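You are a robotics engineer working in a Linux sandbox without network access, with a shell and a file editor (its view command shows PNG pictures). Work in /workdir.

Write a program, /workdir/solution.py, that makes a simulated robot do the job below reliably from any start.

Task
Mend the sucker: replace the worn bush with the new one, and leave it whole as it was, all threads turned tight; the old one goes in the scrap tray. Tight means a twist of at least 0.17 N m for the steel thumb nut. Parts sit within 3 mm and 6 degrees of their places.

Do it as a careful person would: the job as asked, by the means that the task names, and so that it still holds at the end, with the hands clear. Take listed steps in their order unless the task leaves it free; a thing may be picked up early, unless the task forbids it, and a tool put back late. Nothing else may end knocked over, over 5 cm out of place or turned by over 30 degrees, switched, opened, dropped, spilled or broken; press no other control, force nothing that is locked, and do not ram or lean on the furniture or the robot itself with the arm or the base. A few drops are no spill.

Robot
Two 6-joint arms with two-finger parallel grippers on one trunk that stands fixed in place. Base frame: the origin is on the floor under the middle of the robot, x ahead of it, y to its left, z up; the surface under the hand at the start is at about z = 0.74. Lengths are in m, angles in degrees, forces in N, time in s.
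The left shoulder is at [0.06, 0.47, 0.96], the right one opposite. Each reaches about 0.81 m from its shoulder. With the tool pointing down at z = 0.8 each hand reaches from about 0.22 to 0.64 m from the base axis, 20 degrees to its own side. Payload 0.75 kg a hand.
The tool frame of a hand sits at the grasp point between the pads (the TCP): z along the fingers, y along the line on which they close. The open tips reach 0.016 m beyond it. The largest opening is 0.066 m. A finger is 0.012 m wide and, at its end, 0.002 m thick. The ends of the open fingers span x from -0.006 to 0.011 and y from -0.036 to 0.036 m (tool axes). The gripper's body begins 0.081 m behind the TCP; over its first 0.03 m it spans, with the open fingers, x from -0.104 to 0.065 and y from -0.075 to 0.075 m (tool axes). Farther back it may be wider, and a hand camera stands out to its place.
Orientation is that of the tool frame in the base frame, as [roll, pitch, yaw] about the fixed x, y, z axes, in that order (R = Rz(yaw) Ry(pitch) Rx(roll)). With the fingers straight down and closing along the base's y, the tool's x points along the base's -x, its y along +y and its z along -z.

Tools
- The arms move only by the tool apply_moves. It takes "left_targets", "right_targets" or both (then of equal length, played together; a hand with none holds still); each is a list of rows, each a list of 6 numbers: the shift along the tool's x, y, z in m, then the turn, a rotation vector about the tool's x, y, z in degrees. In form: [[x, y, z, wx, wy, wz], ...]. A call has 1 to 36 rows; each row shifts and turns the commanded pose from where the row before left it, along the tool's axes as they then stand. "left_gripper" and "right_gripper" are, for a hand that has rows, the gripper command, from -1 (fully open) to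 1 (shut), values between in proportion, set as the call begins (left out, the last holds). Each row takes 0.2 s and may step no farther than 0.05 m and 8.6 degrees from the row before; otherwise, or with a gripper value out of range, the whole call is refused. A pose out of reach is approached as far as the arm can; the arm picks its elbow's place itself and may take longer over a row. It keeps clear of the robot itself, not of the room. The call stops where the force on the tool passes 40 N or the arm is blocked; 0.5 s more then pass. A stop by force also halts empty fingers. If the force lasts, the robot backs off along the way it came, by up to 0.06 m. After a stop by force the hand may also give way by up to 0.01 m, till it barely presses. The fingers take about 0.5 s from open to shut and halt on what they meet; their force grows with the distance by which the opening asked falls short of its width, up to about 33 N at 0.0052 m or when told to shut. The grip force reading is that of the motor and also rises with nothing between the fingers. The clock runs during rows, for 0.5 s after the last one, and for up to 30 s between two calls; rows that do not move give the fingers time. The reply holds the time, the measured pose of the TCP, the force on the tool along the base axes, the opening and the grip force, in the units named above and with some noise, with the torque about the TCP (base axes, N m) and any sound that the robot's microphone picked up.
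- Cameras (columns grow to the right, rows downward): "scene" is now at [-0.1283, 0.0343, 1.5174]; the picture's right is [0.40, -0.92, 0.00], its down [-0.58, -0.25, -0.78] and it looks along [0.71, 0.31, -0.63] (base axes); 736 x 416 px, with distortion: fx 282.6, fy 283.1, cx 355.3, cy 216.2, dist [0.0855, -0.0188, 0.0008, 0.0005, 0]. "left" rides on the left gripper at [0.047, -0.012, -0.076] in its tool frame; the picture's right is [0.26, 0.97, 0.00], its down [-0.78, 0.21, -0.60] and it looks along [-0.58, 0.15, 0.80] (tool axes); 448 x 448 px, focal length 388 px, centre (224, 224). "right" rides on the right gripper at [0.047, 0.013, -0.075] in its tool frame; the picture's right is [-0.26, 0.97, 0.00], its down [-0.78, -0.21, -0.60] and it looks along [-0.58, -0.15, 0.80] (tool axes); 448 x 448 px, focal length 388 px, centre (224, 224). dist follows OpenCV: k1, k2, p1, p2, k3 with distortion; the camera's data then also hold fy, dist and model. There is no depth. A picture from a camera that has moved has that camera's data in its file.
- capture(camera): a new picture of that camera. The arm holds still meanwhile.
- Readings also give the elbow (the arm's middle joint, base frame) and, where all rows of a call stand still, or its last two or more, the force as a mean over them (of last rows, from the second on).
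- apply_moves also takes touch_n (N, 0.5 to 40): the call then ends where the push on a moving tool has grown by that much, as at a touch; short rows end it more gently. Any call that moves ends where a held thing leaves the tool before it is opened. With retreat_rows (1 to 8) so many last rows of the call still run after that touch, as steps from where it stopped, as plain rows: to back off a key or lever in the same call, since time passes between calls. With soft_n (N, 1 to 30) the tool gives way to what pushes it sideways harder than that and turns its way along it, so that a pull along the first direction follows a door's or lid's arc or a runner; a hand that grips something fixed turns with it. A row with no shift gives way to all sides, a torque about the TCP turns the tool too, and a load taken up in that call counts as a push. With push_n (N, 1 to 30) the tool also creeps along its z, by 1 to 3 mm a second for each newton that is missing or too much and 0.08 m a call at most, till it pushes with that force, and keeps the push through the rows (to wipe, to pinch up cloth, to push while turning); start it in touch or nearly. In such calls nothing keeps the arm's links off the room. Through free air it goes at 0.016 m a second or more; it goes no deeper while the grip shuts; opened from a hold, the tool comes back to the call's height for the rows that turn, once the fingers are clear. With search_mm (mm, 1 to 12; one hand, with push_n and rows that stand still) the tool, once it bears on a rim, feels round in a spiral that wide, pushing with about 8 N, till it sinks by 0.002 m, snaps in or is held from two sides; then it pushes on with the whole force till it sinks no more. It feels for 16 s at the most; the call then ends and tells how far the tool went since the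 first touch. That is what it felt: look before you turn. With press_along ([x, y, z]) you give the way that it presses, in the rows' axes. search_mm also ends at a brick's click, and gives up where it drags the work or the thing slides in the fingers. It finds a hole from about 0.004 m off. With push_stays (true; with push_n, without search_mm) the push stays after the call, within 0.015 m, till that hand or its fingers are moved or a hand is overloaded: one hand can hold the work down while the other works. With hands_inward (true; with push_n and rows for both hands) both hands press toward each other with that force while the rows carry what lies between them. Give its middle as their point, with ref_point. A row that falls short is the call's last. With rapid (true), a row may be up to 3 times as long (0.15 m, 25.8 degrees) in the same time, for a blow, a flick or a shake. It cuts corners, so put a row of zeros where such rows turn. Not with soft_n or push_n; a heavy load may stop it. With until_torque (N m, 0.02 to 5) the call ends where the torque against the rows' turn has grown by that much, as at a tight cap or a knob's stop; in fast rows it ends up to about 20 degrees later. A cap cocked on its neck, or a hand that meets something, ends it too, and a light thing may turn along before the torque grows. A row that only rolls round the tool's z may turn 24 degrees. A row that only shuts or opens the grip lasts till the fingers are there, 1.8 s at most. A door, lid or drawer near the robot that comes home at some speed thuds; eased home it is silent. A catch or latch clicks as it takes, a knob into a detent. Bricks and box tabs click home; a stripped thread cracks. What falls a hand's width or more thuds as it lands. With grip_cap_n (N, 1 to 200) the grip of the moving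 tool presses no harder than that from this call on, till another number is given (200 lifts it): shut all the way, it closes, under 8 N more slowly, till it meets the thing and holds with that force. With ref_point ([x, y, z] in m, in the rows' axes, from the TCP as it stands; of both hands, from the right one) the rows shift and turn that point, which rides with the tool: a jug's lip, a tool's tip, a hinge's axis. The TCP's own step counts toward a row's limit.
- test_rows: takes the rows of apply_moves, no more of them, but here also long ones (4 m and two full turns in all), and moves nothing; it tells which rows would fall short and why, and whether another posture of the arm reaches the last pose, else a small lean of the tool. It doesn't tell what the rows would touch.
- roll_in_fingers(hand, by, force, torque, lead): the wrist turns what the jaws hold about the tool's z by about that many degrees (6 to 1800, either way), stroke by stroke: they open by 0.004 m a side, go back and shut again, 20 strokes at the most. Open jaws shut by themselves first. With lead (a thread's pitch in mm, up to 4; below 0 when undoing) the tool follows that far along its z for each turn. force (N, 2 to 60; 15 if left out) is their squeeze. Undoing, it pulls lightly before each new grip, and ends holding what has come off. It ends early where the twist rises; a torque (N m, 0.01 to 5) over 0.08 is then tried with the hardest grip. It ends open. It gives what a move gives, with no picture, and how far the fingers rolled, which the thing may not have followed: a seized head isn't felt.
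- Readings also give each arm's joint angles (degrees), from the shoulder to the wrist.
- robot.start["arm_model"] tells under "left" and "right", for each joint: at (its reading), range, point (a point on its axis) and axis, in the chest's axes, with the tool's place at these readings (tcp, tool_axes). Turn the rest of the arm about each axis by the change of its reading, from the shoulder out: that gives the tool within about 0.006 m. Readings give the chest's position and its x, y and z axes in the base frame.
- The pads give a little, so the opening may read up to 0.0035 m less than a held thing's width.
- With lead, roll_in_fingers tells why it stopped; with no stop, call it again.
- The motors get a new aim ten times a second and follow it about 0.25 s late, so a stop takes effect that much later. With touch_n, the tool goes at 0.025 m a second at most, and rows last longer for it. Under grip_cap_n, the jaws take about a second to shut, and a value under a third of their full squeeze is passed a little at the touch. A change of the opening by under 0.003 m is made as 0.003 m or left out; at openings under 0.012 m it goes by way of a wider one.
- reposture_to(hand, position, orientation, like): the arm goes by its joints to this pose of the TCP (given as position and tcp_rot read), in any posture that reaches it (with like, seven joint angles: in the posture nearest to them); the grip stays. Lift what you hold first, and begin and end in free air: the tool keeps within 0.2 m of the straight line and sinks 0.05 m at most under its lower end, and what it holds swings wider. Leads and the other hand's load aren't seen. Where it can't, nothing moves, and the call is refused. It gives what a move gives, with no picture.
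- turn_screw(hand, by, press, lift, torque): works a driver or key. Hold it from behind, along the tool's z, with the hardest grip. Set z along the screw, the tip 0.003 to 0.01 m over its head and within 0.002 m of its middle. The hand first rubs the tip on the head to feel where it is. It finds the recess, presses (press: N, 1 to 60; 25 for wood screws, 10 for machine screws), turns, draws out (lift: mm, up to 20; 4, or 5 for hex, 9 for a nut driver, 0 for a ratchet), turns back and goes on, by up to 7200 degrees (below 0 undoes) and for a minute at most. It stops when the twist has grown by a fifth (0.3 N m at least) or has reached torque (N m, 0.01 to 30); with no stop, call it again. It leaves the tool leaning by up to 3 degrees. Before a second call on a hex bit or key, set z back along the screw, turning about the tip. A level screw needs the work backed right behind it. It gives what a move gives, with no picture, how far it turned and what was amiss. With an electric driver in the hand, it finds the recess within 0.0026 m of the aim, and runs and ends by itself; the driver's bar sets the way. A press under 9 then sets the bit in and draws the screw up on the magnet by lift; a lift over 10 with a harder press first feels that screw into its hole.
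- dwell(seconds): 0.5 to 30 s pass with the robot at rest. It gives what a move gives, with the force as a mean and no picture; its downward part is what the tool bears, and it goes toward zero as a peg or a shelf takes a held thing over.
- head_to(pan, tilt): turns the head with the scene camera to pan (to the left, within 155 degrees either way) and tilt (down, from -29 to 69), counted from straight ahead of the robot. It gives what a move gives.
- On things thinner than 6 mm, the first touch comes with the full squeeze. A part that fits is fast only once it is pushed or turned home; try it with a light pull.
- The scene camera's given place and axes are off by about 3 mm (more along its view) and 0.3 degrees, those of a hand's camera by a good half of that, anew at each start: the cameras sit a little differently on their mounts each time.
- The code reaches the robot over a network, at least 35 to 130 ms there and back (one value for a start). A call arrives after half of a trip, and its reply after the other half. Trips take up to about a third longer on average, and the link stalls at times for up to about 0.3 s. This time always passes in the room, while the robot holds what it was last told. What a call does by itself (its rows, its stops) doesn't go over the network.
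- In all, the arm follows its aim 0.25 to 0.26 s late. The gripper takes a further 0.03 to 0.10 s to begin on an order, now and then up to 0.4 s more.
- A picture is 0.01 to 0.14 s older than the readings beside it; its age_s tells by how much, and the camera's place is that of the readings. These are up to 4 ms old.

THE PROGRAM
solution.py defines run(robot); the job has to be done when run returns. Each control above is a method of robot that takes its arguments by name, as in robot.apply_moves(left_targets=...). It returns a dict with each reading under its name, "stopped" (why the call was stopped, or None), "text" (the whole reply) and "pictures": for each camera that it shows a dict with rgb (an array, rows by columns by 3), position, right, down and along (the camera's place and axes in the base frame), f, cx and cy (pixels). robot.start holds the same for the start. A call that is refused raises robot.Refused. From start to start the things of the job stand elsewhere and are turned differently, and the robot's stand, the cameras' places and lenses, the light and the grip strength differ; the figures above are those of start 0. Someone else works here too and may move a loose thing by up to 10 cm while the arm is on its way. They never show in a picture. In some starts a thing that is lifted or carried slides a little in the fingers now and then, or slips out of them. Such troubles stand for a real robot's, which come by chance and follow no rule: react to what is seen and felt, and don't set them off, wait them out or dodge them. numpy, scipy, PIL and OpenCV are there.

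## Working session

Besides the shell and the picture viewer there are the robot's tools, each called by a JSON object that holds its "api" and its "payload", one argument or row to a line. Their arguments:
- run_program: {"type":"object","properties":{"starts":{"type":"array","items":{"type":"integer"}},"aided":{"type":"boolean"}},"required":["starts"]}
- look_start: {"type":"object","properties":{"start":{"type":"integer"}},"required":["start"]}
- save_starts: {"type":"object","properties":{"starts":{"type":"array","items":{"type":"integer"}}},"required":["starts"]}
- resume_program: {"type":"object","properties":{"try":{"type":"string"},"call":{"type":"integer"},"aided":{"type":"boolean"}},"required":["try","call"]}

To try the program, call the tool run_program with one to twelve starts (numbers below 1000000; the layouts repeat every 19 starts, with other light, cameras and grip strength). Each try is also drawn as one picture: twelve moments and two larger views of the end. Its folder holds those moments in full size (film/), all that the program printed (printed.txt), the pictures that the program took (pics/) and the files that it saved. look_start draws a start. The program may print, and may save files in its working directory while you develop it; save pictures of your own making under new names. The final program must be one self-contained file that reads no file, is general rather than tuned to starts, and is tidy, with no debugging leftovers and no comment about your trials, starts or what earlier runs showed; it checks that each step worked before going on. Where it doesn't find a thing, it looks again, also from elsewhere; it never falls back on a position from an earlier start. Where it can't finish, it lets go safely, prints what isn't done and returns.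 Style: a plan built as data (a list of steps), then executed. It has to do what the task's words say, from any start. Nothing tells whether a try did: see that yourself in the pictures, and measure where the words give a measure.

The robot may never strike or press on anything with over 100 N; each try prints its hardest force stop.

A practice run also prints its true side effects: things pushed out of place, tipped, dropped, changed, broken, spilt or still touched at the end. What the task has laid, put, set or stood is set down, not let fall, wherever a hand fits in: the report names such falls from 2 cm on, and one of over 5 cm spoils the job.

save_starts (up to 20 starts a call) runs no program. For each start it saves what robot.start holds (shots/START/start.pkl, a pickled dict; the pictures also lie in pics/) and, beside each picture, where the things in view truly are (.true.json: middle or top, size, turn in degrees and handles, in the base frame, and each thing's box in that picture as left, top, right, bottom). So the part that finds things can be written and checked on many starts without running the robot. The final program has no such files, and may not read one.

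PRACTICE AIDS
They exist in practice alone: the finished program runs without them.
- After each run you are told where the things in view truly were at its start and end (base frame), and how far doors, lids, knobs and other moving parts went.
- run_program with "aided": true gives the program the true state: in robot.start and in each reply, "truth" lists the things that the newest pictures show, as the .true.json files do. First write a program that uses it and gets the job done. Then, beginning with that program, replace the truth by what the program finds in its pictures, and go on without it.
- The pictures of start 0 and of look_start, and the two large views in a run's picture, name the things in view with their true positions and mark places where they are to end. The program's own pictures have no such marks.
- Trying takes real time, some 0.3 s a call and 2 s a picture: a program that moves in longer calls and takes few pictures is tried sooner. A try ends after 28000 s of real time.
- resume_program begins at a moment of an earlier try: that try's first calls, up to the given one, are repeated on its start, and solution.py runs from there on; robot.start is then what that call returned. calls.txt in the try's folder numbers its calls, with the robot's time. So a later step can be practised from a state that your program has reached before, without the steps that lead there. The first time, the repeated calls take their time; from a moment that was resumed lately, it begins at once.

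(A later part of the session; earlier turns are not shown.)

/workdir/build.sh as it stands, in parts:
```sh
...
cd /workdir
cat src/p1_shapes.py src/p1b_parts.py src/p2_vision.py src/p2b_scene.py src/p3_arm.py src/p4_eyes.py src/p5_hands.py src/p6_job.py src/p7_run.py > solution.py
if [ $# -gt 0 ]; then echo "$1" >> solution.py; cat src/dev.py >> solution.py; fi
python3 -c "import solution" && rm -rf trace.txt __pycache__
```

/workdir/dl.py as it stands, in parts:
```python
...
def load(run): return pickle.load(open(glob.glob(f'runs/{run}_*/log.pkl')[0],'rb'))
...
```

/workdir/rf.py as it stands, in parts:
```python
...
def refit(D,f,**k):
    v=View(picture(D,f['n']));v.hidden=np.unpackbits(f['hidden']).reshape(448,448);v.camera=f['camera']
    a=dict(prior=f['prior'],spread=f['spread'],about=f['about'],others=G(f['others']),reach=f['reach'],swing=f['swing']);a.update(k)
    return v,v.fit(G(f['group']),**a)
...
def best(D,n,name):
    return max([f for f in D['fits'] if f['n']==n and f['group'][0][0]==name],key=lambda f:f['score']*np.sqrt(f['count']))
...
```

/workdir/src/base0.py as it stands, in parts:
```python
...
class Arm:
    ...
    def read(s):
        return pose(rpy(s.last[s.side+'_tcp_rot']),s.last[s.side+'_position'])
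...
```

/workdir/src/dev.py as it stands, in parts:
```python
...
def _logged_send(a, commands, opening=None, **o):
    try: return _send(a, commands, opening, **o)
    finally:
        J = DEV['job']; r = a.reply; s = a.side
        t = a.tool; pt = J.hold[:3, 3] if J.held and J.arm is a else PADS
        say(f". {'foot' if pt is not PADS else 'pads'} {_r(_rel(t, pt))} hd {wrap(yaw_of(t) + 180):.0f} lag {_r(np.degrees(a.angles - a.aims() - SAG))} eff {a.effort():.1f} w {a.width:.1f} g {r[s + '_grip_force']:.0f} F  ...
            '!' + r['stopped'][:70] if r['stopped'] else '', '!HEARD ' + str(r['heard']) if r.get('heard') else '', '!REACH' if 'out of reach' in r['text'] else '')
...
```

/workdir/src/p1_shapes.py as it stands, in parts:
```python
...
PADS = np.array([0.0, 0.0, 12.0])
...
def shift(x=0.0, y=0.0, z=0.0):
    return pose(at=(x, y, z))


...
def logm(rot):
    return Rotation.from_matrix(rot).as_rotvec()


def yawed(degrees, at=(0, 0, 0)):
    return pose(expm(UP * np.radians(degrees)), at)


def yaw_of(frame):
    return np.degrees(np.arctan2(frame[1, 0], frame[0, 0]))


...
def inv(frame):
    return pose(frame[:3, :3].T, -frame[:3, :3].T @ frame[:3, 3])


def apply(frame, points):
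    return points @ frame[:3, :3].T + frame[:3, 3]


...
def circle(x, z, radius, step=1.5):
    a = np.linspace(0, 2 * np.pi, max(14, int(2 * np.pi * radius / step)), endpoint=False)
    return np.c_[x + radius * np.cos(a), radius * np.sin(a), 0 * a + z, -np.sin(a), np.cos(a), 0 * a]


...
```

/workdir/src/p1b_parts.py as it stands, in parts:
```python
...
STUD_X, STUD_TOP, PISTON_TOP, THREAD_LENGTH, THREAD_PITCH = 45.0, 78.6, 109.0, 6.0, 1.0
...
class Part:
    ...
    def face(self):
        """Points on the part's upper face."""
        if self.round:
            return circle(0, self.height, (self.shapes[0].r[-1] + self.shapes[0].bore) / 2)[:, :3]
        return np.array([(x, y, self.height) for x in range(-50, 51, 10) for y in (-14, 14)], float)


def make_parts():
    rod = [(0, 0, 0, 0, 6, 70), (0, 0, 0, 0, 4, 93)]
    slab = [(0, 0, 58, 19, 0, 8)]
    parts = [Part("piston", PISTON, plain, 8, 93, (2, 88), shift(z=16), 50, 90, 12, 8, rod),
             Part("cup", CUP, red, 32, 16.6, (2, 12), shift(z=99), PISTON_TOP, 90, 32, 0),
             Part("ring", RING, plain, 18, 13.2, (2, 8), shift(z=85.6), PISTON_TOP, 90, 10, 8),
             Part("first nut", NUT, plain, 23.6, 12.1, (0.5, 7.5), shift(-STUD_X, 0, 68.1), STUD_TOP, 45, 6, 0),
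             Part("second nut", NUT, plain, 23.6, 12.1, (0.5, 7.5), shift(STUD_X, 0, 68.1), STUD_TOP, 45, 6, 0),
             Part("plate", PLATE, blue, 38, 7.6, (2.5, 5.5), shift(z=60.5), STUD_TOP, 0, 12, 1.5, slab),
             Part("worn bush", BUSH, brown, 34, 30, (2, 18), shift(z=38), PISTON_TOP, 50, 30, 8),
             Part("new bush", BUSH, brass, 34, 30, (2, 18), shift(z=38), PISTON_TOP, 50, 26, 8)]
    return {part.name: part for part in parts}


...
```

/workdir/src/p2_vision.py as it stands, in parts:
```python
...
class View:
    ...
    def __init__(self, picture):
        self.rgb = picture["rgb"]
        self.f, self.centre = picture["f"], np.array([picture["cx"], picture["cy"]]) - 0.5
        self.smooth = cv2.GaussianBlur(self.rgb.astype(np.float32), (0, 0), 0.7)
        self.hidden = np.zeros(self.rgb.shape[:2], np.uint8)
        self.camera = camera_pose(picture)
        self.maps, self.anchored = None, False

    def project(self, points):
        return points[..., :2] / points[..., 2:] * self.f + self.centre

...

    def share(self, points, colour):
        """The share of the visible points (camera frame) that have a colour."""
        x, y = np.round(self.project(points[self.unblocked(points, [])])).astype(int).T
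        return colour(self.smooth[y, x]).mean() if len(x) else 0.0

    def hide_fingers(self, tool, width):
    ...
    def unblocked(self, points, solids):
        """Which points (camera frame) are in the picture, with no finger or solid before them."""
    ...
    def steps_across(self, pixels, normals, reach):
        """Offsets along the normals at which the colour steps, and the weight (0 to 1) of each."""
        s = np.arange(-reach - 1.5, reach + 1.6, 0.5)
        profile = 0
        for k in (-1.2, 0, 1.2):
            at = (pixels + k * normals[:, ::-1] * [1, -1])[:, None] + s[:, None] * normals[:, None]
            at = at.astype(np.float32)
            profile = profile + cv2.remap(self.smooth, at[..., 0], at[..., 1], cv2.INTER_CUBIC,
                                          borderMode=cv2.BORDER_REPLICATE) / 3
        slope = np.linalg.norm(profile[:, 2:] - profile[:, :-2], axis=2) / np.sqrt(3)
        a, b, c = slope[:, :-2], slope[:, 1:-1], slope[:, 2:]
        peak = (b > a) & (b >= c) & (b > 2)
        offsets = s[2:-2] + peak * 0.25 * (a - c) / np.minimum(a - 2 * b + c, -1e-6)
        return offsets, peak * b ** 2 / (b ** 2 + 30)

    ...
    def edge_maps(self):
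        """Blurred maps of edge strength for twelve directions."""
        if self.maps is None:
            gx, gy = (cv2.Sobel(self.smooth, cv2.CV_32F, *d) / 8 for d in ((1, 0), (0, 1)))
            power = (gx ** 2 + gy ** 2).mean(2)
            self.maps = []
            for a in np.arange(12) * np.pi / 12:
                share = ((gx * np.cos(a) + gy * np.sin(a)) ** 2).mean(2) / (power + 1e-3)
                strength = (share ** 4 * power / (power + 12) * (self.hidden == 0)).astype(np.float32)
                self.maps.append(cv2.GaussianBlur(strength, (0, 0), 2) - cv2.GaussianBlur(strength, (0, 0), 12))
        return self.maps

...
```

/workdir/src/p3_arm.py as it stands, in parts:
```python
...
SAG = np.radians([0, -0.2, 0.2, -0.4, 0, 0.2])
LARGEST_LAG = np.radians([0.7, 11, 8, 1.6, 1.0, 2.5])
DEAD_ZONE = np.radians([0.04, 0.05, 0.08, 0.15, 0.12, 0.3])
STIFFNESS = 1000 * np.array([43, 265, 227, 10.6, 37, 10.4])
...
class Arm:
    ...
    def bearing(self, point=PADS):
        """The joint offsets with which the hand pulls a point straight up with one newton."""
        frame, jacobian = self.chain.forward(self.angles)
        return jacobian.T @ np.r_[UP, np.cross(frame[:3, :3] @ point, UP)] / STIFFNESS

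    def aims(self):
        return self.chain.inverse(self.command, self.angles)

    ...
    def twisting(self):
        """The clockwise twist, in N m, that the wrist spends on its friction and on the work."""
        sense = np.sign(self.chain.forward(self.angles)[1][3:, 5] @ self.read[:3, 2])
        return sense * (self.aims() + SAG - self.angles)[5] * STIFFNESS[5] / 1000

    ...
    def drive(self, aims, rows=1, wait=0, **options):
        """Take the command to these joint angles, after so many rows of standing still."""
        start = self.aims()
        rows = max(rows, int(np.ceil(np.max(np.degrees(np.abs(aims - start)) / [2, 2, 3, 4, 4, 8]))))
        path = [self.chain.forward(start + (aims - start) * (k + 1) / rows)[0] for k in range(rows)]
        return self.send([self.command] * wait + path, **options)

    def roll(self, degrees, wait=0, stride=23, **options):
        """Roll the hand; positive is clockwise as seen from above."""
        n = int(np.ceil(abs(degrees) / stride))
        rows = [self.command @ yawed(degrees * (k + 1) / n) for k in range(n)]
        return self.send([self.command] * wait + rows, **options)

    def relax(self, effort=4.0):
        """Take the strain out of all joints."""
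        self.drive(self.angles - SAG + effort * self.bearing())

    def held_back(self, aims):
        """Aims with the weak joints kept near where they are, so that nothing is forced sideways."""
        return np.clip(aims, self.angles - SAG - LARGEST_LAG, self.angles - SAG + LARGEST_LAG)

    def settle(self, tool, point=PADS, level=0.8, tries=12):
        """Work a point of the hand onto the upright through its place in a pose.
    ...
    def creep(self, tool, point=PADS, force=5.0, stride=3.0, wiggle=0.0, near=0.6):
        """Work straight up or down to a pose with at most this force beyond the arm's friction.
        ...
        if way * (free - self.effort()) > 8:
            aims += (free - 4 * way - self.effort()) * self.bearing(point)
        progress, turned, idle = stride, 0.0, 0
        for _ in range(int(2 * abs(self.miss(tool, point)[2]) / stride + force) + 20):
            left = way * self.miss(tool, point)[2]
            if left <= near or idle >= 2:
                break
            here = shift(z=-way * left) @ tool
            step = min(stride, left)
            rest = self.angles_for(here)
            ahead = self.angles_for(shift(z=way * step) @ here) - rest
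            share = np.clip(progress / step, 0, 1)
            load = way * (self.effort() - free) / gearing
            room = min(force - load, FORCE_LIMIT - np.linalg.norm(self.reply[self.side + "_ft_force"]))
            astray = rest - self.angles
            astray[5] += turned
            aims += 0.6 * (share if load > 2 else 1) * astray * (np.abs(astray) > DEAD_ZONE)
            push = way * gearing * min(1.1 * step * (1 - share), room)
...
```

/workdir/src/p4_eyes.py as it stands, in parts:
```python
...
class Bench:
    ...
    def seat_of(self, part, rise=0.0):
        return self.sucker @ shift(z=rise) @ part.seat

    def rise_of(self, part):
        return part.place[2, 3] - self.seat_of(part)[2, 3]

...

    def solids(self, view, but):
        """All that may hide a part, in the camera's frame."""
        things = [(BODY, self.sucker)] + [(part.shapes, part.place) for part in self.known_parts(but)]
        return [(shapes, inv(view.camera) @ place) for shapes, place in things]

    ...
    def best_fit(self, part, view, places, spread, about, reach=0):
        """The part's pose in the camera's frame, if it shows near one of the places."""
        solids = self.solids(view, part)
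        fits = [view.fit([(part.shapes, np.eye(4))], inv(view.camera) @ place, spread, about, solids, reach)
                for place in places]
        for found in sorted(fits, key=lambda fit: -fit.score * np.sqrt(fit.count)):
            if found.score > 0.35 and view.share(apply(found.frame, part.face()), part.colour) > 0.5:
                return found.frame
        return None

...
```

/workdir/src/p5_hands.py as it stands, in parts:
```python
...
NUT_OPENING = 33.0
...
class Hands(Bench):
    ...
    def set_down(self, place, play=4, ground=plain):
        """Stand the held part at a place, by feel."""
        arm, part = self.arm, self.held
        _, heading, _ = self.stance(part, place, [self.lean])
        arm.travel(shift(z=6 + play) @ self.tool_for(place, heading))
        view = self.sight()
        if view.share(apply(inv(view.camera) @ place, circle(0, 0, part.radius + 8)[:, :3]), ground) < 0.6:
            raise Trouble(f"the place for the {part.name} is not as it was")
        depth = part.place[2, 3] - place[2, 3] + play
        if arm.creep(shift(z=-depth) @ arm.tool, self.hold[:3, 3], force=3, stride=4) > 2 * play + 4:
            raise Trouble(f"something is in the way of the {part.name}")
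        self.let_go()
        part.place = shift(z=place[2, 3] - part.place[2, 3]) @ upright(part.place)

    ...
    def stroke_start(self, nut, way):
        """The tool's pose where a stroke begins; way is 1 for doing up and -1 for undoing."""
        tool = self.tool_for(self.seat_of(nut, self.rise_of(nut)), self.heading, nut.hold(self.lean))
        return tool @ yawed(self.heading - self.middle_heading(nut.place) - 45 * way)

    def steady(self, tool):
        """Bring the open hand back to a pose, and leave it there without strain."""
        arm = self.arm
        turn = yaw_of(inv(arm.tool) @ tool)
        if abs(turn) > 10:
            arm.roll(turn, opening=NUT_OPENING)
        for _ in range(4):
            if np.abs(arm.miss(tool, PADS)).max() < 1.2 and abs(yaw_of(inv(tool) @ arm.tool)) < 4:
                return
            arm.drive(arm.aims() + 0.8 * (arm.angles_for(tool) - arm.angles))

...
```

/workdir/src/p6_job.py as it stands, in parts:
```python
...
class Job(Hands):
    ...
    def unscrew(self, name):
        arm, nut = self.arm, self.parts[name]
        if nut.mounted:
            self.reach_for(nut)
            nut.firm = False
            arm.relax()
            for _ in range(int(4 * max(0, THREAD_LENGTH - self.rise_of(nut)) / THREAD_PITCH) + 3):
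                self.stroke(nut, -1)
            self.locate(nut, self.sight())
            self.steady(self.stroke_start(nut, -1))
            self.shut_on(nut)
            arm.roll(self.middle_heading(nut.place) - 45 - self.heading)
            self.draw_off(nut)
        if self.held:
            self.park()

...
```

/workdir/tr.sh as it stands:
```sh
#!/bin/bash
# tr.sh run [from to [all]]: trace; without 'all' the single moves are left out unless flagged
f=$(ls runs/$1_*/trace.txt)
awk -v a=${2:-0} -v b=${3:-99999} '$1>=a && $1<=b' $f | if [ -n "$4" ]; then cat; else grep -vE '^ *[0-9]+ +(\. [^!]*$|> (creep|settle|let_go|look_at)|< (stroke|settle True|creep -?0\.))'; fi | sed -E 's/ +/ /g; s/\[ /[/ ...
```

View /workdir/v/a.png

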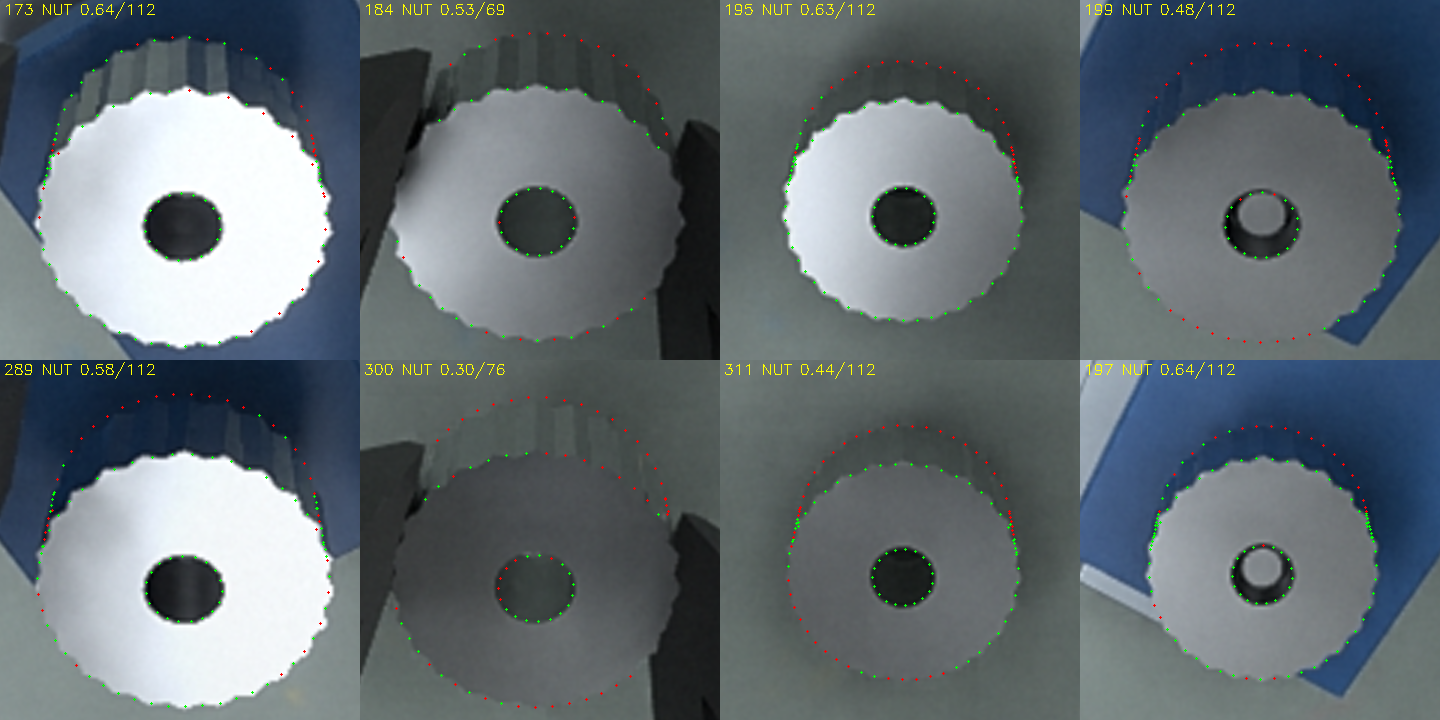

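```bash
cd /workdir && python3 - <<'EOF'
s=open('src/p2_vision.py').read()
s=s.replace('''        self.hidden = np.zeros''','''        slopes = np.linalg.norm(cv2.Sobel(self.smooth, cv2.CV_32F, 1, 0), axis=2) / 8 / np.sqrt(3)
        self.faint = max(2.5, 8 * np.percentile(slopes, 30))
        self.hidden = np.zeros''')
s=s.replace("peak = (b > a) & (b >= c) & (b > 2)","peak = (b > a) & (b >= c) & (b > self.faint / 2)")
s=s.replace("peak * b ** 2 / (b ** 2 + 30)","peak * b ** 2 / (b ** 2 + self.faint ** 2)")
s=s.replace("power / (power + 12)","power / (power + self.faint ** 2)")
s=s.replace('''    def share(self, points, colour):
        """The share of the visible points (camera frame) that have a colour."""
        x, y = np.round(self.project(points[self.unblocked(points, [])])).astype(int).T
        return colour(self.smooth[y, x]).mean() if len(x) else 0.0
''','''    def lacks(self, points, colour, solids):
        """Whether many of the visible points (camera frame) have not got a colour."""
        x, y = np.round(self.project(points[self.unblocked(points, solids)])).astype(int).T
        return colour(self.smooth[y, x]).sum() < 0.55 * len(x)
''')
open('src/p2_vision.py','w').write(s)
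s=open('src/p4_eyes.py').read()
s=s.replace("view.share(apply(found.frame, part.face()), part.colour) > 0.5","not view.lacks(apply(found.frame, part.face()), part.colour, solids)")
s=s.replace("def solids(self, view, but):","def solids(self, view, but=None):")
open('src/p4_eyes.py','w').write(s)
s=open('src/p5_hands.py').read()
s=s.replace("if view.share(apply(inv(view.camera) @ place, circle(0, 0, part.radius + 8)[:, :3]), ground) < 0.6:","if view.lacks(apply(inv(view.camera) @ place, circle(0, 0, part.radius + 8)[:, :3]), ground, self.solids(view)):")
a=s.index("    def steady(")
s=s[:a]+'''    def steady(self, nut, way):
        """Have the open hand round a nut where a stroke begins, and without strain."""
        arm, tool = self.arm, self.stroke_start(nut, way)
        turn = yaw_of(inv(arm.tool) @ tool)
        if abs(turn) > 5:
            arm.roll(turn, opening=NUT_OPENING)
        for _ in range(3):
            miss = arm.miss(tool, PADS)
            if np.hypot(*miss[:2]) < 2 and abs(miss[2]) < 2.2:
                return
            if abs(miss[2]) > 1.5:
                arm.creep(tool, force=2, stride=2, near=1.2)
            arm.settle(tool, level=1.2, tries=4)
            arm.relax()

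    def stroke(self, nut, way, **options):
        """Give a nut a quarter turn; gives the twist that the wrist had at its end."""
        arm = self.arm
        self.steady(nut, way)
        rise = np.clip(self.rise_of(nut) - way * THREAD_PITCH / 4, 0, THREAD_LENGTH)
        arm.roll(90 * way, rise - self.rise_of(nut), wait=2, opening=0, **options)
        torque = way * arm.twisting()
        arm.roll(-90 * way, wait=2, opening=NUT_OPENING)
        nut.place = self.seat_of(nut, rise)
        return torque
'''
open('src/p5_hands.py','w').write(s)
s=open('src/p6_job.py').read()
s=s.replace("self.steady(self.stroke_start(nut, -1))","self.steady(nut, -1)")
open('src/p6_job.py','w').write(s)
s=open('src/p1b_parts.py').read()
s=s.replace("(0.5, 7.5)","(0.5, 9)")
open('src/p1b_parts.py','w').write(s)
s=open('src/p3_arm.py').read()
s=s.replace('''LARGEST_LAG = ''','''REST = np.radians([0, 0.4, -0.1, 0, 0.3, -0.1])
LARGEST_LAG = ''',1).replace("[0.7, 11, 8, 1.6, 1.0, 2.5]","[0.7, 11, 8, 1.3, 1.1, 2.5]")
s=s.replace('''    def relax(self, effort=4.0):
        """Take the strain out of all joints."""
        self.drive(self.angles - SAG + effort * self.bearing())''','''    def relax(self):
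        """Take the strain out of all joints."""
        self.drive(self.angles - REST)''')
s=s.replace("np.clip(aims, self.angles - SAG - LARGEST_LAG, self.angles - SAG + LARGEST_LAG)","np.clip(aims, self.angles - REST - LARGEST_LAG, self.angles - REST + LARGEST_LAG)")
s=s.replace("(self.aims() + SAG - self.angles)[5] * STIFFNESS[5]","(self.aims() + REST - self.angles)[5] * STIFFNESS[5]")
s=s.replace('''    def roll(self, degrees, wait=0, stride=23, **options):''','''    def roll(self, degrees, rise=0.0, wait=0, stride=23, **options):''')
s=s.replace("rows = [self.command @ yawed(degrees * (k + 1) / n) for k in range(n)]","rows = [shift(z=rise * k / n) @ self.command @ yawed(degrees * k / n) for k in range(1, n + 1)]")
s=s.replace("            step = min(stride, left)\n","            step = min(stride, 0.5 + 0.7 * left)\n")
open('src/p3_arm.py','w').write(s)
s=open('src/dev.py').read()
s=s.replace("np.degrees(a.angles - a.aims() - SAG)","np.degrees(a.angles - a.aims() - REST)")
open('src/dev.py','w').write(s)
EOF
cat > t13.py <<'EOF'
from rf import *
D=load('018')
for n in sorted({f['n'] for f in D['fits']}):
  for name in ('BODY','NUT','PLATE'):
    try: f=best(D,n,name)
    except ValueError: continue
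    v,r=refit(D,f);d=inv(f['frame'])@r.frame;c=np.array(f['about'],float)
    print(n,name,round(v.faint,1),round(f['score'],2),round(r.score,2),r.count,apply(d,c)-c,np.degrees(logm(d[:3,:3])))
f=best(D,311,'NUT');rng=np.random.default_rng(0);sc=[]
for k in range(30):
    v,r=refit(D,f,prior=f['prior']@shift(rng.uniform(25,120),rng.uniform(-20,20)));sc.append(round(r.score,2))
print(sc)
EOF
python3 t13.py; ./build.sh 'UPTO=9;RESUME=("018",6)'
```

```text
98 BODY 2.5 0.59 0.66 669 [0.01 0.   0.03] [0.   0.02 0.  ]
98 NUT 2.5 0.67 0.73 112 [-0.02 -0.05  0.1 ] [-0.27 -0.06 -0.  ]
100 BODY 2.5 0.5 0.57 590 [ 0.01 -0.01  0.02] [0.01 0.02 0.  ]
100 NUT 2.5 0.63 0.62 111 [ 0.62  0.56 -1.02] [ 1.95 -1.28  0.  ]
173 BODY 2.5 0.58 0.67 352 [0.   0.02 0.02] [-0.03  0.01  0.  ]
173 NUT 2.5 0.64 0.67 112 [-0.01  0.02  0.04] [ 0.06 -0.   -0.  ]
184 BODY 2.5 0.0 0.0 0 [-0.  0. -0.] [0. 0. 0.]
184 NUT 2.5 0.53 0.61 70 [ 0.04 -0.01 -0.06] [ 0.04 -0.1   0.  ]
195 BODY 2.5 0.0 0.0 0 [ 0.  0. -0.] [0. 0. 0.]
195 NUT 2.5 0.63 0.69 112 [-0.01  0.01  0.02] [0.04 0.02 0.06]
197 BODY 2.5 0.67 0.72 315 [ 0.02  0.04 -0.07] [-0.01 -0.01 -0.  ]
197 NUT 2.5 0.64 0.7 112 [0.01 0.   0.01] [ 0.01 -0.06 -0.  ]
199 BODY 2.5 0.57 0.62 291 [ 0.01  0.   -0.02] [ 0.   -0.01 -0.  ]
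199 NUT 2.5 0.48 0.55 112 [-0.05 -0.05  0.06] [-0.27  0.12  0.  ]
289 BODY 2.5 0.46 0.57 185 [-0.04 -0.01 -0.06] [-0.01 -0.03 -0.07]
289 NUT 2.5 0.58 0.63 112 [ 0.09 -0.04 -0.12] [-0.05 -0.22 -0.  ]
300 BODY 2.5 0.0 0.0 0 [ 0.  0. -0.] [0. 0. 0.]
300 NUT 2.5 0.3 0.45 76 [ 0.51  0.05 -0.77] [-0.04 -1.18  0.01]
311 BODY 2.5 0.0 0.0 0 [ 0.  0. -0.] [0. 0. 0.]
311 NUT 2.5 0.44 0.6 112 [ 0.01  0.   -0.01] [ 0.   -0.06 -0.04]
313 BODY 2.5 0.54 0.61 387 [ 0.03  0.03 -0.03] [-0.02 -0.01 -0.02]
313 PLATE 2.5 0.77 0.83 154 [ 0. -0. -0.] [-0.02  0.01 -0.01]
315 BODY 2.5 0.6 0.65 336 [0.02 0.01 0.01] [-0.01  0.01  0.  ]
315 PLATE 2.5 0.76 0.8 156 [-0.  0.  0.] [0.01 0.   0.  ]
327 BODY 2.5 0.0 0.0 0 [0. 0. 0.] [0. 0. 0.]
327 PLATE 2.5 0.68 0.77 163 [-0.   -0.    0.01] [-0.03  0.01  0.  ]
[np.float64(0.01), np.float64(0.16), np.float64(0.01), np.float64(0.0), np.float64(0.01), np.float64(0.05), np.float64(0.04), np.float64(0.01), np.float64(0.01), np.float64(0.15), np.float64(0.15), np.float64(0.01), np.float64(0.03), np.float64(0.01), np.float64(0.0), np.float64(0.01), np.float64(0.02), np.float64(0.09), np.float64(0.02), np.float64(0.01), np.float64(0.07), np.float64(0.01), np.float64(0.02), np.float64(0.06), np.float64(0.02), np.float64(0.01), np.float64(0.04), np.float64(0.14), np.float64(0.02), np.float64(0.24)]
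```

{"api": "resume_program", "payload": {
  "try": "018_start0",
  "call": 311,
  "aided": true
}}

```text
start 0: the program ran to its end; ended at 563 s after 104 calls; force stops 0; side effects: none; picture: runs/019_start0/film.png
truly, at the start (base frame, m): sucker piston middle [0.509, 0.255, 0.802], turned -45.0 degrees; new bush middle [0.333, 0.271, 0.755], turned 20.0 degrees; blue cover plate middle [0.509, 0.255, 0.804], turned -45.0 degrees; white spacer ring middle [0.509, 0.255, 0.832], turned -45.0 degrees; steel thumb nut middle [0.477, 0.286, 0.814], turned -45.0 degrees; steel thumb nut middle [0.541, 0.223, 0.814], turned -45.0 degrees; red sucker cup middle [0.509, 0.255, 0.847], turned -45.0 degrees; worn bush middle [0.509, 0.255, 0.793], turned -45.0 degrees; scrap tray top [0.516, -0.134, 0.744], turned -56.0 degrees; scrap tray middle [0.516, -0.134, 0.752], turned -56.0 degrees
truly, at the end (base frame, m): sucker piston middle [0.51, 0.256, 0.803], turned -35.0 degrees; new bush middle [0.333, 0.271, 0.755], turned 20.0 degrees; blue cover plate middle [0.34, 0.107, 0.744], turned -53.0 degrees; white spacer ring middle [0.471, 0.373, 0.746], turned -32.0 degrees; steel thumb nut middle [0.393, 0.206, 0.746], turned -175.0 degrees; steel thumb nut middle [0.424, 0.412, 0.746], turned 65.0 degrees; red sucker cup middle [0.398, 0.347, 0.748], turned -39.0 degrees; worn bush middle [0.52, -0.126, 0.759], turned -105.0 degrees; scrap tray top [0.516, -0.134, 0.744], turned -56.0 degrees; leaflet middle [0.749, 0.534, 0.873], turned -44.0 degrees; scrap tray middle [0.516, -0.134, 0.752], turned -56.0 degrees
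6 take_off ('plate',) @311; 7 scrap ('worn bush',) @338; 8 press_piston () @413; 
calls 415 pictures 17 real 101 clock 563.3
```

```bash
cd /workdir && ./tr.sh 019
```

```text
 311 == 6 @call 311 clock 422.5
 311 ##### take_off plate
 311 > reach_for plate 
 311 < stance (0.95,-44.61,0)
 313 < sight 0.58/359 corr [-0.4 0.2 0.3] [0.2 0.3 -0.2]
 313 < locate plate True 0.82/152 foot [-0. -0.3 61.1] mid [-0. -0.3] tilt 0.0 | true [1. -1.] foot 60 tilt 0
 315 < sight 0.65/332 corr [-0.4 0.2 0.1] [-0.1 0.1 -0. ]
 315 < locate plate True 0.81/156 foot [0.1 -0.4 60.9] mid [0.1 -0.4] tilt 0.2 | true [1. -1.] foot 60 tilt 0
 319 > draw_off plate
 325 < creep -8.99
 325 < free_spot @[-18.5 -224.9 0. ]
 325 > set_down @[-18.5 -224.9 0. ]
 325 < stance (0.00,-52.70,0)
 327 < see_held plate 0.79/162 moved [-0.2 0.1 1.4] [-0.5 -0.5 0.1] foot [-14.8 -224. 16.1] tilt 1.0 | true [-15. -224.] foot 14 tilt 1
 327 < sight 0.00/0 LOOSE corr [0. 0. 0.] [0. 0. 0.]
 334 < creep 4.93
 338 < sight 0.00/0 LOOSE corr [0. 0. 0.] [0. 0. 0.]
 338 < locate plate True 0.78/177 foot [-14.7 -223.7 1.2] mid [-14.7 -223.7] tilt 0.2 | true [-15. -224.] foot 0 tilt 0
 338 == 7 @call 338 clock 454.8
 338 ##### scrap worn bush
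 338 < stance (234.08,-52.71,33)
 338 > reach_for worn bush 
 338 < stance (0.05,-24.61,0)
 340 < sight 0.79/500 corr [-0.3 0.2 1. ] [-0.1 0.1 0. ]
 340 < locate worn bush True 0.76/200 foot [-0. 0. 38.7] mid [-0.1 -0. ] tilt 0.4 | true [1. -1.] foot 38 tilt 0
 342 < sight 0.60/507 corr [-0.4 -0.1 -0.4] [-0.1 0.4 0. ]
 342 < locate worn bush True 0.67/194 foot [0.1 0. 38.6] mid [-0. -0.] tilt 0.5 | true [1. -1.] foot 38 tilt 0
 347 > draw_off worn bush
 366 < stance (234.48,-52.71,33)
 366 < free_spot @[70.1 -301.8 0. ]
 366 > set_down @[70.1 -301.8 0. ]
 366 < stance (0.00,-59.27,0)
 368 < see_held worn bush 0.62/200 moved [-0.2 0.2 -0.2] [-0.2 3.4 0. ] foot [69.5 -301. 11.3] tilt 3.3 | true [69. -301.] foot 9 tilt 3
 368 < sight 0.00/0 LOOSE corr [0. 0. 0.] [0. 0. 0.]
 375 < creep 4.97
 378 < stance (234.40,-52.71,33)
 379 > calibrate
 381 < sight 0.68/784 corr [-2. -3.6 -1.5] [-1.3 0.9 -1.2]
 382 < find_mount True 0.95/144
 384 < sight 0.72/534 corr [1.5 0.2 1.6] [0.3 -0.4 -0.2]
 386 < sight 0.70/853 corr [1.5 -0.5 -0.6] [0.2 0.1 0.2]
 386 < stance (0.00,36.57,0)
 386 > reach_for worn bush 
 386 < stance (0.00,58.23,0)
 388 < sight 0.88/69 LOOSE corr [0. 0. 0.] [0. 0. 0.]
 388 < locate worn bush True 0.67/232 foot [69.6 -302.1 0.1] mid [69.5 -302.1] tilt 0.1 | true [70. -301.] foot 0 tilt 0
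 390 < sight 0.00/0 LOOSE corr [0. 0. 0.] [0. 0. 0.]
 390 < locate worn bush True 0.62/232 foot [69.5 -302.1 0.4] mid [69.5 -302. ] tilt 0.3 | true [70. -301.] foot 0 tilt 0
 392 < creep -3.11
 396 < stance (0.00,36.57,0)
 398 > set_down @[278.2 -267.2 4. ] 10 <function red at 0x7f36711e2700>
 398 < stance (0.00,36.57,0)
 400 < see_held worn bush 0.60/193 moved [0.2 -0.1 0.2] [-0. 0.2 0. ] foot [276. -264.5 23.3] tilt 1.0 | true [277. -263.] foot 22 tilt 1
 400 < sight 0.00/0 LOOSE corr [0. 0. 0.] [0. 0. 0.]
 408 < creep 9.91
 412 < sight 0.00/0 LOOSE corr [0. 0. 0.] [0. 0. 0.]
 413 == 8 @call 413 clock 507.6
 413 ##### press_piston
 415 < sight 0.75/698 corr [-0.1 -0.7 0.3] [0.2 -0.2 -0.1]
 415 < locate piston True 0.72/215 foot [-0. -0.4 15.4] mid [-0.1 1.4] tilt 2.1 | true [0. 1.] foot 16 tilt 2
 415 == end @call 415 clock 563.3
```

```bash
cd /workdir && ls && cat build.sh && wc -l src/*.py && cat src/p1_shapes.py src/p1b_parts.py
```

```text
ba.py
ba2.py
build.sh
dl.py
mont.py
pics
rf.py
runs
shots
solution.py
src
start0
t1.py
t10.py
t11.py
t12.py
t13.py
t2.py
t3.py
t4.py
t5.py
t6.py
t7.py
t8.py
t9.py
tr.sh
v
#!/bin/bash
# usage: build.sh            final program
#        build.sh 'PY'       practice build with extra settings
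cd /workdir
cat src/p1_shapes.py src/p1b_parts.py src/p2_vision.py src/p2b_scene.py src/p3_arm.py src/p4_eyes.py src/p5_hands.py src/p6_job.py src/p7_run.py > solution.py
if [ $# -gt 0 ]; then echo "$1" >> solution.py; cat src/dev.py >> solution.py; fi
python3 -c "import solution" && rm -rf trace.txt __pycache__
   60 src/base0.py
  159 src/dev.py
   22 src/e1.py
   43 src/e2.py
  217 src/p1_shapes.py
   90 src/p1b_parts.py
  184 src/p2_vision.py
   65 src/p2b_scene.py
  320 src/p3_arm.py
  158 src/p4_eyes.py
  231 src/p5_hands.py
  165 src/p6_job.py
    6 src/p7_run.py
  136 src/vis0.py
   27 src/x1.py
   84 src/x_job0.py
 1967 total
"""Mend the sucker: strip it, swap the worn bush for the new one, and build it up again.

Lengths are in mm. The arm's readings are corrected by fitting edge models of the sucker and its
parts to the hand camera's pictures; contact is told by the hand falling behind its command.
"""
import cv2
import numpy as np
from scipy.spatial.transform import Rotation

TABLE = 740.0
UP = np.array([0.0, 0.0, 1.0])
PADS = np.array([0.0, 0.0, 12.0])


class Trouble(Exception):
    """A step could not be done."""


class Slip(Trouble):
    """The part has left the fingers."""


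# ---------------------------------------------------------------- poses

def pose(rot=np.eye(3), at=(0, 0, 0)):
    out = np.eye(4)
    out[:3, :3], out[:3, 3] = rot, at
    return out


def shift(x=0.0, y=0.0, z=0.0):
    return pose(at=(x, y, z))


def expm(vector):
    return cv2.Rodrigues(np.asarray(vector, float))[0]


def logm(rot):
    return Rotation.from_matrix(rot).as_rotvec()


def yawed(degrees, at=(0, 0, 0)):
    return pose(expm(UP * np.radians(degrees)), at)


def yaw_of(frame):
    return np.degrees(np.arctan2(frame[1, 0], frame[0, 0]))


def wrap(degrees, period=360):
    return (degrees + period / 2) % period - period / 2


def inv(frame):
    return pose(frame[:3, :3].T, -frame[:3, :3].T @ frame[:3, 3])


def apply(frame, points):
    return points @ frame[:3, :3].T + frame[:3, 3]


def twist(step, about):
    """The motion by step (shift, rotation vector) about a point."""
    rot = expm(step[3:])
    return pose(rot, about - rot @ about + step[:3])


def nudged(frame, step):
    """The frame moved by step (shift, rotation vector in world axes) about its own origin."""
    return pose(expm(step[3:]) @ frame[:3, :3], frame[:3, 3] + step[:3])


def gap(to, start):
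    """The step that takes start to `to`, as nudged uses it."""
    return np.r_[to[:3, 3] - start[:3, 3], logm(to[:3, :3] @ start[:3, :3].T)]


def leaning(lean):
    """Tool axes with the fingers down and leaning by so many degrees toward +x, camera behind."""
    return expm([0, -np.radians(lean), 0]) @ np.diag([-1.0, 1.0, -1.0])


def cross_matrix(v):
    return np.cross(np.eye(3), v)


# ---------------------------------------------------------------- shapes
# A shape tells which points are inside it, and lists its edges as rows (point, direction).

def circle(x, z, radius, step=1.5):
    a = np.linspace(0, 2 * np.pi, max(14, int(2 * np.pi * radius / step)), endpoint=False)
    return np.c_[x + radius * np.cos(a), radius * np.sin(a), 0 * a + z, -np.sin(a), np.cos(a), 0 * a]


def line(a, b, step=2.5):
    a, b = np.array(a, float), np.array(b, float)
    length = np.linalg.norm(b - a)
    n = max(2, int(length / step))
    return np.c_[a + np.outer((np.arange(n) + 0.5) / n, b - a), np.tile((b - a) / length, (n, 1))]


class Round:
    """A turned shape: (radius, height) from the foot up, with a bore, standing at x."""

    def __init__(self, profile, bore=0.0, x=0.0, mouth=None):
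        self.r, self.z = np.array(profile, float).T
        self.bore, self.x = bore, x
        self.mouth = self.z[-1] if mouth is None else mouth

    def inside(self, points, margin=0.25):
        r, z = np.hypot(points[..., 0] - self.x, points[..., 1]), points[..., 2]
        outer = np.minimum(np.interp(z - margin, self.z, self.r), np.interp(z + margin, self.z, self.r))
        inner = self.bore + margin if self.bore else -1
        if self.mouth < self.z[-1]:
            inner = np.interp(z + margin, [self.mouth, self.z[-1]], [inner, self.r[-1] - 1])
        return (z > self.z[0] + margin) & (z < self.z[-1] - margin) & (r < outer - margin) & (r > inner)

    def edges(self, eye):
        out = [circle(self.x, z, r) for r, z in zip(self.r, self.z)]
        if self.bore:
            out.append(circle(self.x, self.mouth, self.bore, 1.0))
        away, bearing = np.hypot(eye[0] - self.x, eye[1]), np.arctan2(eye[1], eye[0] - self.x)
        for r0, r1, z0, z1 in zip(self.r, self.r[1:], self.z, self.z[1:]):
            if z1 - z0 < 1.5:
                continue
            k = (r0 + (r1 - r0) * (eye[2] - z0) / (z1 - z0)) / away
            if abs(k) < 0.98:
                for a in (bearing + np.arccos(k), bearing - np.arccos(k)):
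                    c, s = np.cos(a), np.sin(a)
                    out.append(line([self.x + r0 * c, r0 * s, z0], [self.x + r1 * c, r1 * s, z1], 1.2))
        return out


class Block:
    """A box about the z axis, with upright holes (x, radius)."""

    def __init__(self, half_x, half_y, foot, top, holes=()):
        self.low, self.high = np.array([-half_x, -half_y, foot]), np.array([half_x, half_y, top])
        self.holes = holes

    def inside(self, points, margin=0.25):
        out = ((points > self.low + margin) & (points < self.high - margin)).all(-1)
        for x, radius in self.holes:
            out &= np.hypot(points[..., 0] - x, points[..., 1]) > radius + margin
        return out

    def edges(self, eye):
        (x0, y0, foot), (x1, y1, top) = self.low, self.high
        corners = [(x0, y0), (x1, y0), (x1, y1), (x0, y1)]
        out = [circle(x, top, radius, 1.0) for x, radius in self.holes]
        for p, q in zip(corners, corners[1:] + corners[:1]):
            out += [line([*p, foot], [*q, foot]), line([*p, top], [*q, top]), line([*p, foot], [*p, top])]
        return out


class Outline:
    """Bare edges, given by their ends; they hide nothing."""

    def __init__(self, lines, step=2.0):
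        self.lines = [line(a, b, step) for a, b in lines]

    def inside(self, points):
        return np.zeros(points.shape[:-1], bool)

    def edges(self, eye):
        return self.lines


def loop(corners):
    return Outline(zip(corners, corners[1:] + corners[:1]))


def finger_corners(width, side, back=-55.0):
    """Corners of one finger in the tool frame: four at its tip, four farther back."""
    tip = np.array([[7.6, 0, 16], [7.6, 3.6, 16], [-1.8, 0, 16], [-1.8, 3.6, 16]])
    root = np.array([[15.1, 3.5, -20], [15.1, 18.5, -20], [-14.7, 3.5, -20], [-14.7, 18.5, -20]])
    corners = np.vstack([tip, tip + (root - tip) * (16 - back) / 36])
    return (corners + [0, width / 2, 0]) * [1, side, 1]


def finger_outline(width):
    both = [finger_corners(width, side, -20.0) for side in (-1, 1)]
    return Outline([(c[i], c[j]) for c in both for i, j in ((1, 5), (2, 6), (0, 2))], 1.0)



# ---------------------------------------------------------------- colours

def ratios(rgb):
    """Red over green and green over blue, as logarithms."""
    logs = np.log(np.asarray(rgb, np.float32) + 8)
    return logs[..., 0] - logs[..., 1], logs[..., 1] - logs[..., 2]


def red(rgb):
    warm, yellow = ratios(rgb)
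    return (warm > 0.45) & (yellow < 0.6 * warm)


def blue(rgb):
    warm, yellow = ratios(rgb)
    return (warm + yellow < -0.45) & (yellow < -0.15)


def brass(rgb):
    warm, yellow = ratios(rgb)
    return (yellow > 0.4) & (warm > 0.05) & (warm < 0.8 * yellow)


def brown(rgb):
    warm, yellow = ratios(rgb)
    return (warm + yellow > 0.3) & (np.asarray(rgb)[..., 0] < 150) & ~red(rgb)


def plain(rgb):
    return ~(red(rgb) | blue(rgb) | brass(rgb))


# ---------------------------------------------------------------- the sucker and its parts
# The sucker's frame: on the bench under the piston, x along the cover plate, the label facing -y.
# A part's frame: at the middle of its foot.

STUD_X, STUD_TOP, PISTON_TOP, THREAD_LENGTH, THREAD_PITCH = 45.0, 78.6, 109.0, 6.0, 1.0
BODY = [Block(59.8, 24, 16.7, 50, [(0, 12.5)]), Block(64.2, 27.2, 0, 16.7), Block(86.5, 11.5, 0, 6.2),
        loop([(-35, -24.1, 23), (35, -24.1, 23), (35, -24.1, 43), (-35, -24.1, 43)])]
BODY += [Round([(6.9, 50), (6.9, 60.4), (2.8, 60.5), (2.8, STUD_TOP - 0.9), (1.9, STUD_TOP)], x=x)
         for x in (-STUD_X, STUD_X)]
PISTON = [Round([(6, 14), (6, 68.6), (5, 69.6), (4, 69.7), (4, 92), (3, 93)])]
CUP = [Round([(9.3, 0), (9.3, 10), (16, 15), (16, 16.6)], 4.0, mouth=12.2)]
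RING = [Round([(9.05, 0), (9.05, 13.2)], 4.3)]
NUT = [Round([(11.8, 0), (11.8, 12.1)], 3.1)]
PLATE = [Block(58, 19, 0, 7.6, [(0, 10.5), (-STUD_X, 3.5), (STUD_X, 3.5)])]
BUSH = [Round([(12, 0), (12, 12), (17, 12.1), (17, 22.1), (9.9, 22.2), (9.9, 30)], 6.5)]

# What the hand has to keep clear of: (x, y, half length, half width, rounding, top).
BODY_BULK = [(0, 0, 64, 27, 0, 17), (0, 0, 87, 12, 0, 11), (0, 0, 60, 24, 0, 50), (0, 0, 2, 36, 4, 42)]
BODY_BULK += [(x, 0, 0, 0, radius, top) for x in (-STUD_X, STUD_X) for radius, top in ((7, 61), (3, 79))]
TRAY_BULK = [(0, 0, 0, 0, 75, 26)]
TRAY_FLOOR = TABLE + 4


class Part:
    """A part and how it is handled.

    grip is where the pads take it (aside, up), seat its place on the sucker and pin the height of
    what it slides over there. swing is how far the hand may be turned from the sucker's x axis.
    A firm part is known to sit still on the sucker, and serves as a landmark.
    """

    def __init__(self, name, shapes, colour, width, height, grip, seat, pin, swing, force, wiggle, bulk=None):
        self.name, self.shapes, self.colour, self.width, self.height = name, shapes, colour, width, height
        self.grip, self.seat, self.pin = grip, seat, pin
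        self.swing, self.force, self.wiggle = swing, force, wiggle
        self.round = isinstance(shapes[0], Round)
        self.bulk = bulk or [(0, 0, 0, 0, width / 2, height)]
        self.radius = max(row[2] + row[4] for row in self.bulk)
        self.middle = UP * height / 2
        self.place, self.mounted, self.firm = None, False, False

    def hold(self, lean):
        """The part's pose in the tool frame when it is taken with the fingers leaning so."""
        rot = leaning(lean)
        return inv(pose(rot, UP * self.grip[1] - rot @ (PADS + [self.grip[0], 0, 0])))

    def face(self):
        """Points on the part's upper face."""
        if self.round:
            return circle(0, self.height, (self.shapes[0].r[-1] + self.shapes[0].bore) / 2)[:, :3]
        return np.array([(x, y, self.height) for x in range(-50, 51, 10) for y in (-14, 14)], float)


def make_parts():
    rod = [(0, 0, 0, 0, 6, 70), (0, 0, 0, 0, 4, 93)]
    slab = [(0, 0, 58, 19, 0, 8)]
    parts = [Part("piston", PISTON, plain, 8, 93, (2, 88), shift(z=16), 50, 90, 12, 8, rod),
             Part("cup", CUP, red, 32, 16.6, (2, 12), shift(z=99), PISTON_TOP, 90, 32, 0),
             Part("ring", RING, plain, 18, 13.2, (2, 8), shift(z=85.6), PISTON_TOP, 90, 10, 8),
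             Part("first nut", NUT, plain, 23.6, 12.1, (0.5, 9), shift(-STUD_X, 0, 68.1), STUD_TOP, 45, 6, 0),
             Part("second nut", NUT, plain, 23.6, 12.1, (0.5, 9), shift(STUD_X, 0, 68.1), STUD_TOP, 45, 6, 0),
             Part("plate", PLATE, blue, 38, 7.6, (2.5, 5.5), shift(z=60.5), STUD_TOP, 0, 12, 1.5, slab),
             Part("worn bush", BUSH, brown, 34, 30, (2, 18), shift(z=38), PISTON_TOP, 50, 30, 8),
             Part("new bush", BUSH, brass, 34, 30, (2, 18), shift(z=38), PISTON_TOP, 50, 26, 8)]
    return {part.name: part for part in parts}


def hand_points(opening):
    """Points on the fingers and on the underside of the gripper, in the tool frame."""
    corners = [finger_corners(opening, side) for side in (-1, 1)]
    ends = np.vstack([np.stack([c[:4], c[4:]], 1) for c in corners])
    ends = np.vstack([ends, (ends[[0, 1, 4, 5]] + ends[[2, 3, 6, 7]]) / 2])
    points = [np.linspace(tip, root, 15) for tip, root in ends]
    for x0, x1, half, z in ((-30, 30, 75, -81), (30, 66, 30, -70), (-104, -30, 35, -88)):
        points.append([(x, y, z) for x in np.linspace(x0, x1, 7) for y in np.linspace(-half, half, half // 5)])
    return np.vstack(points)


def distance_to(points, obstacles):
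    """How far each point is from the nearest of the obstacles, given as (bulk, place)."""
    out = np.full(len(points), np.inf)
    for bulk, place in obstacles:
        local = apply(inv(place), points)
        for x, y, half_x, half_y, rounding, top in bulk:
            aside = np.maximum(np.abs(local[:, :2] - [x, y]) - [half_x, half_y], 0)
            aside = np.maximum(np.hypot(*aside.T) - rounding, 0)
            out = np.minimum(out, np.hypot(aside, np.maximum(local[:, 2] - top, 0)))
    return out
```

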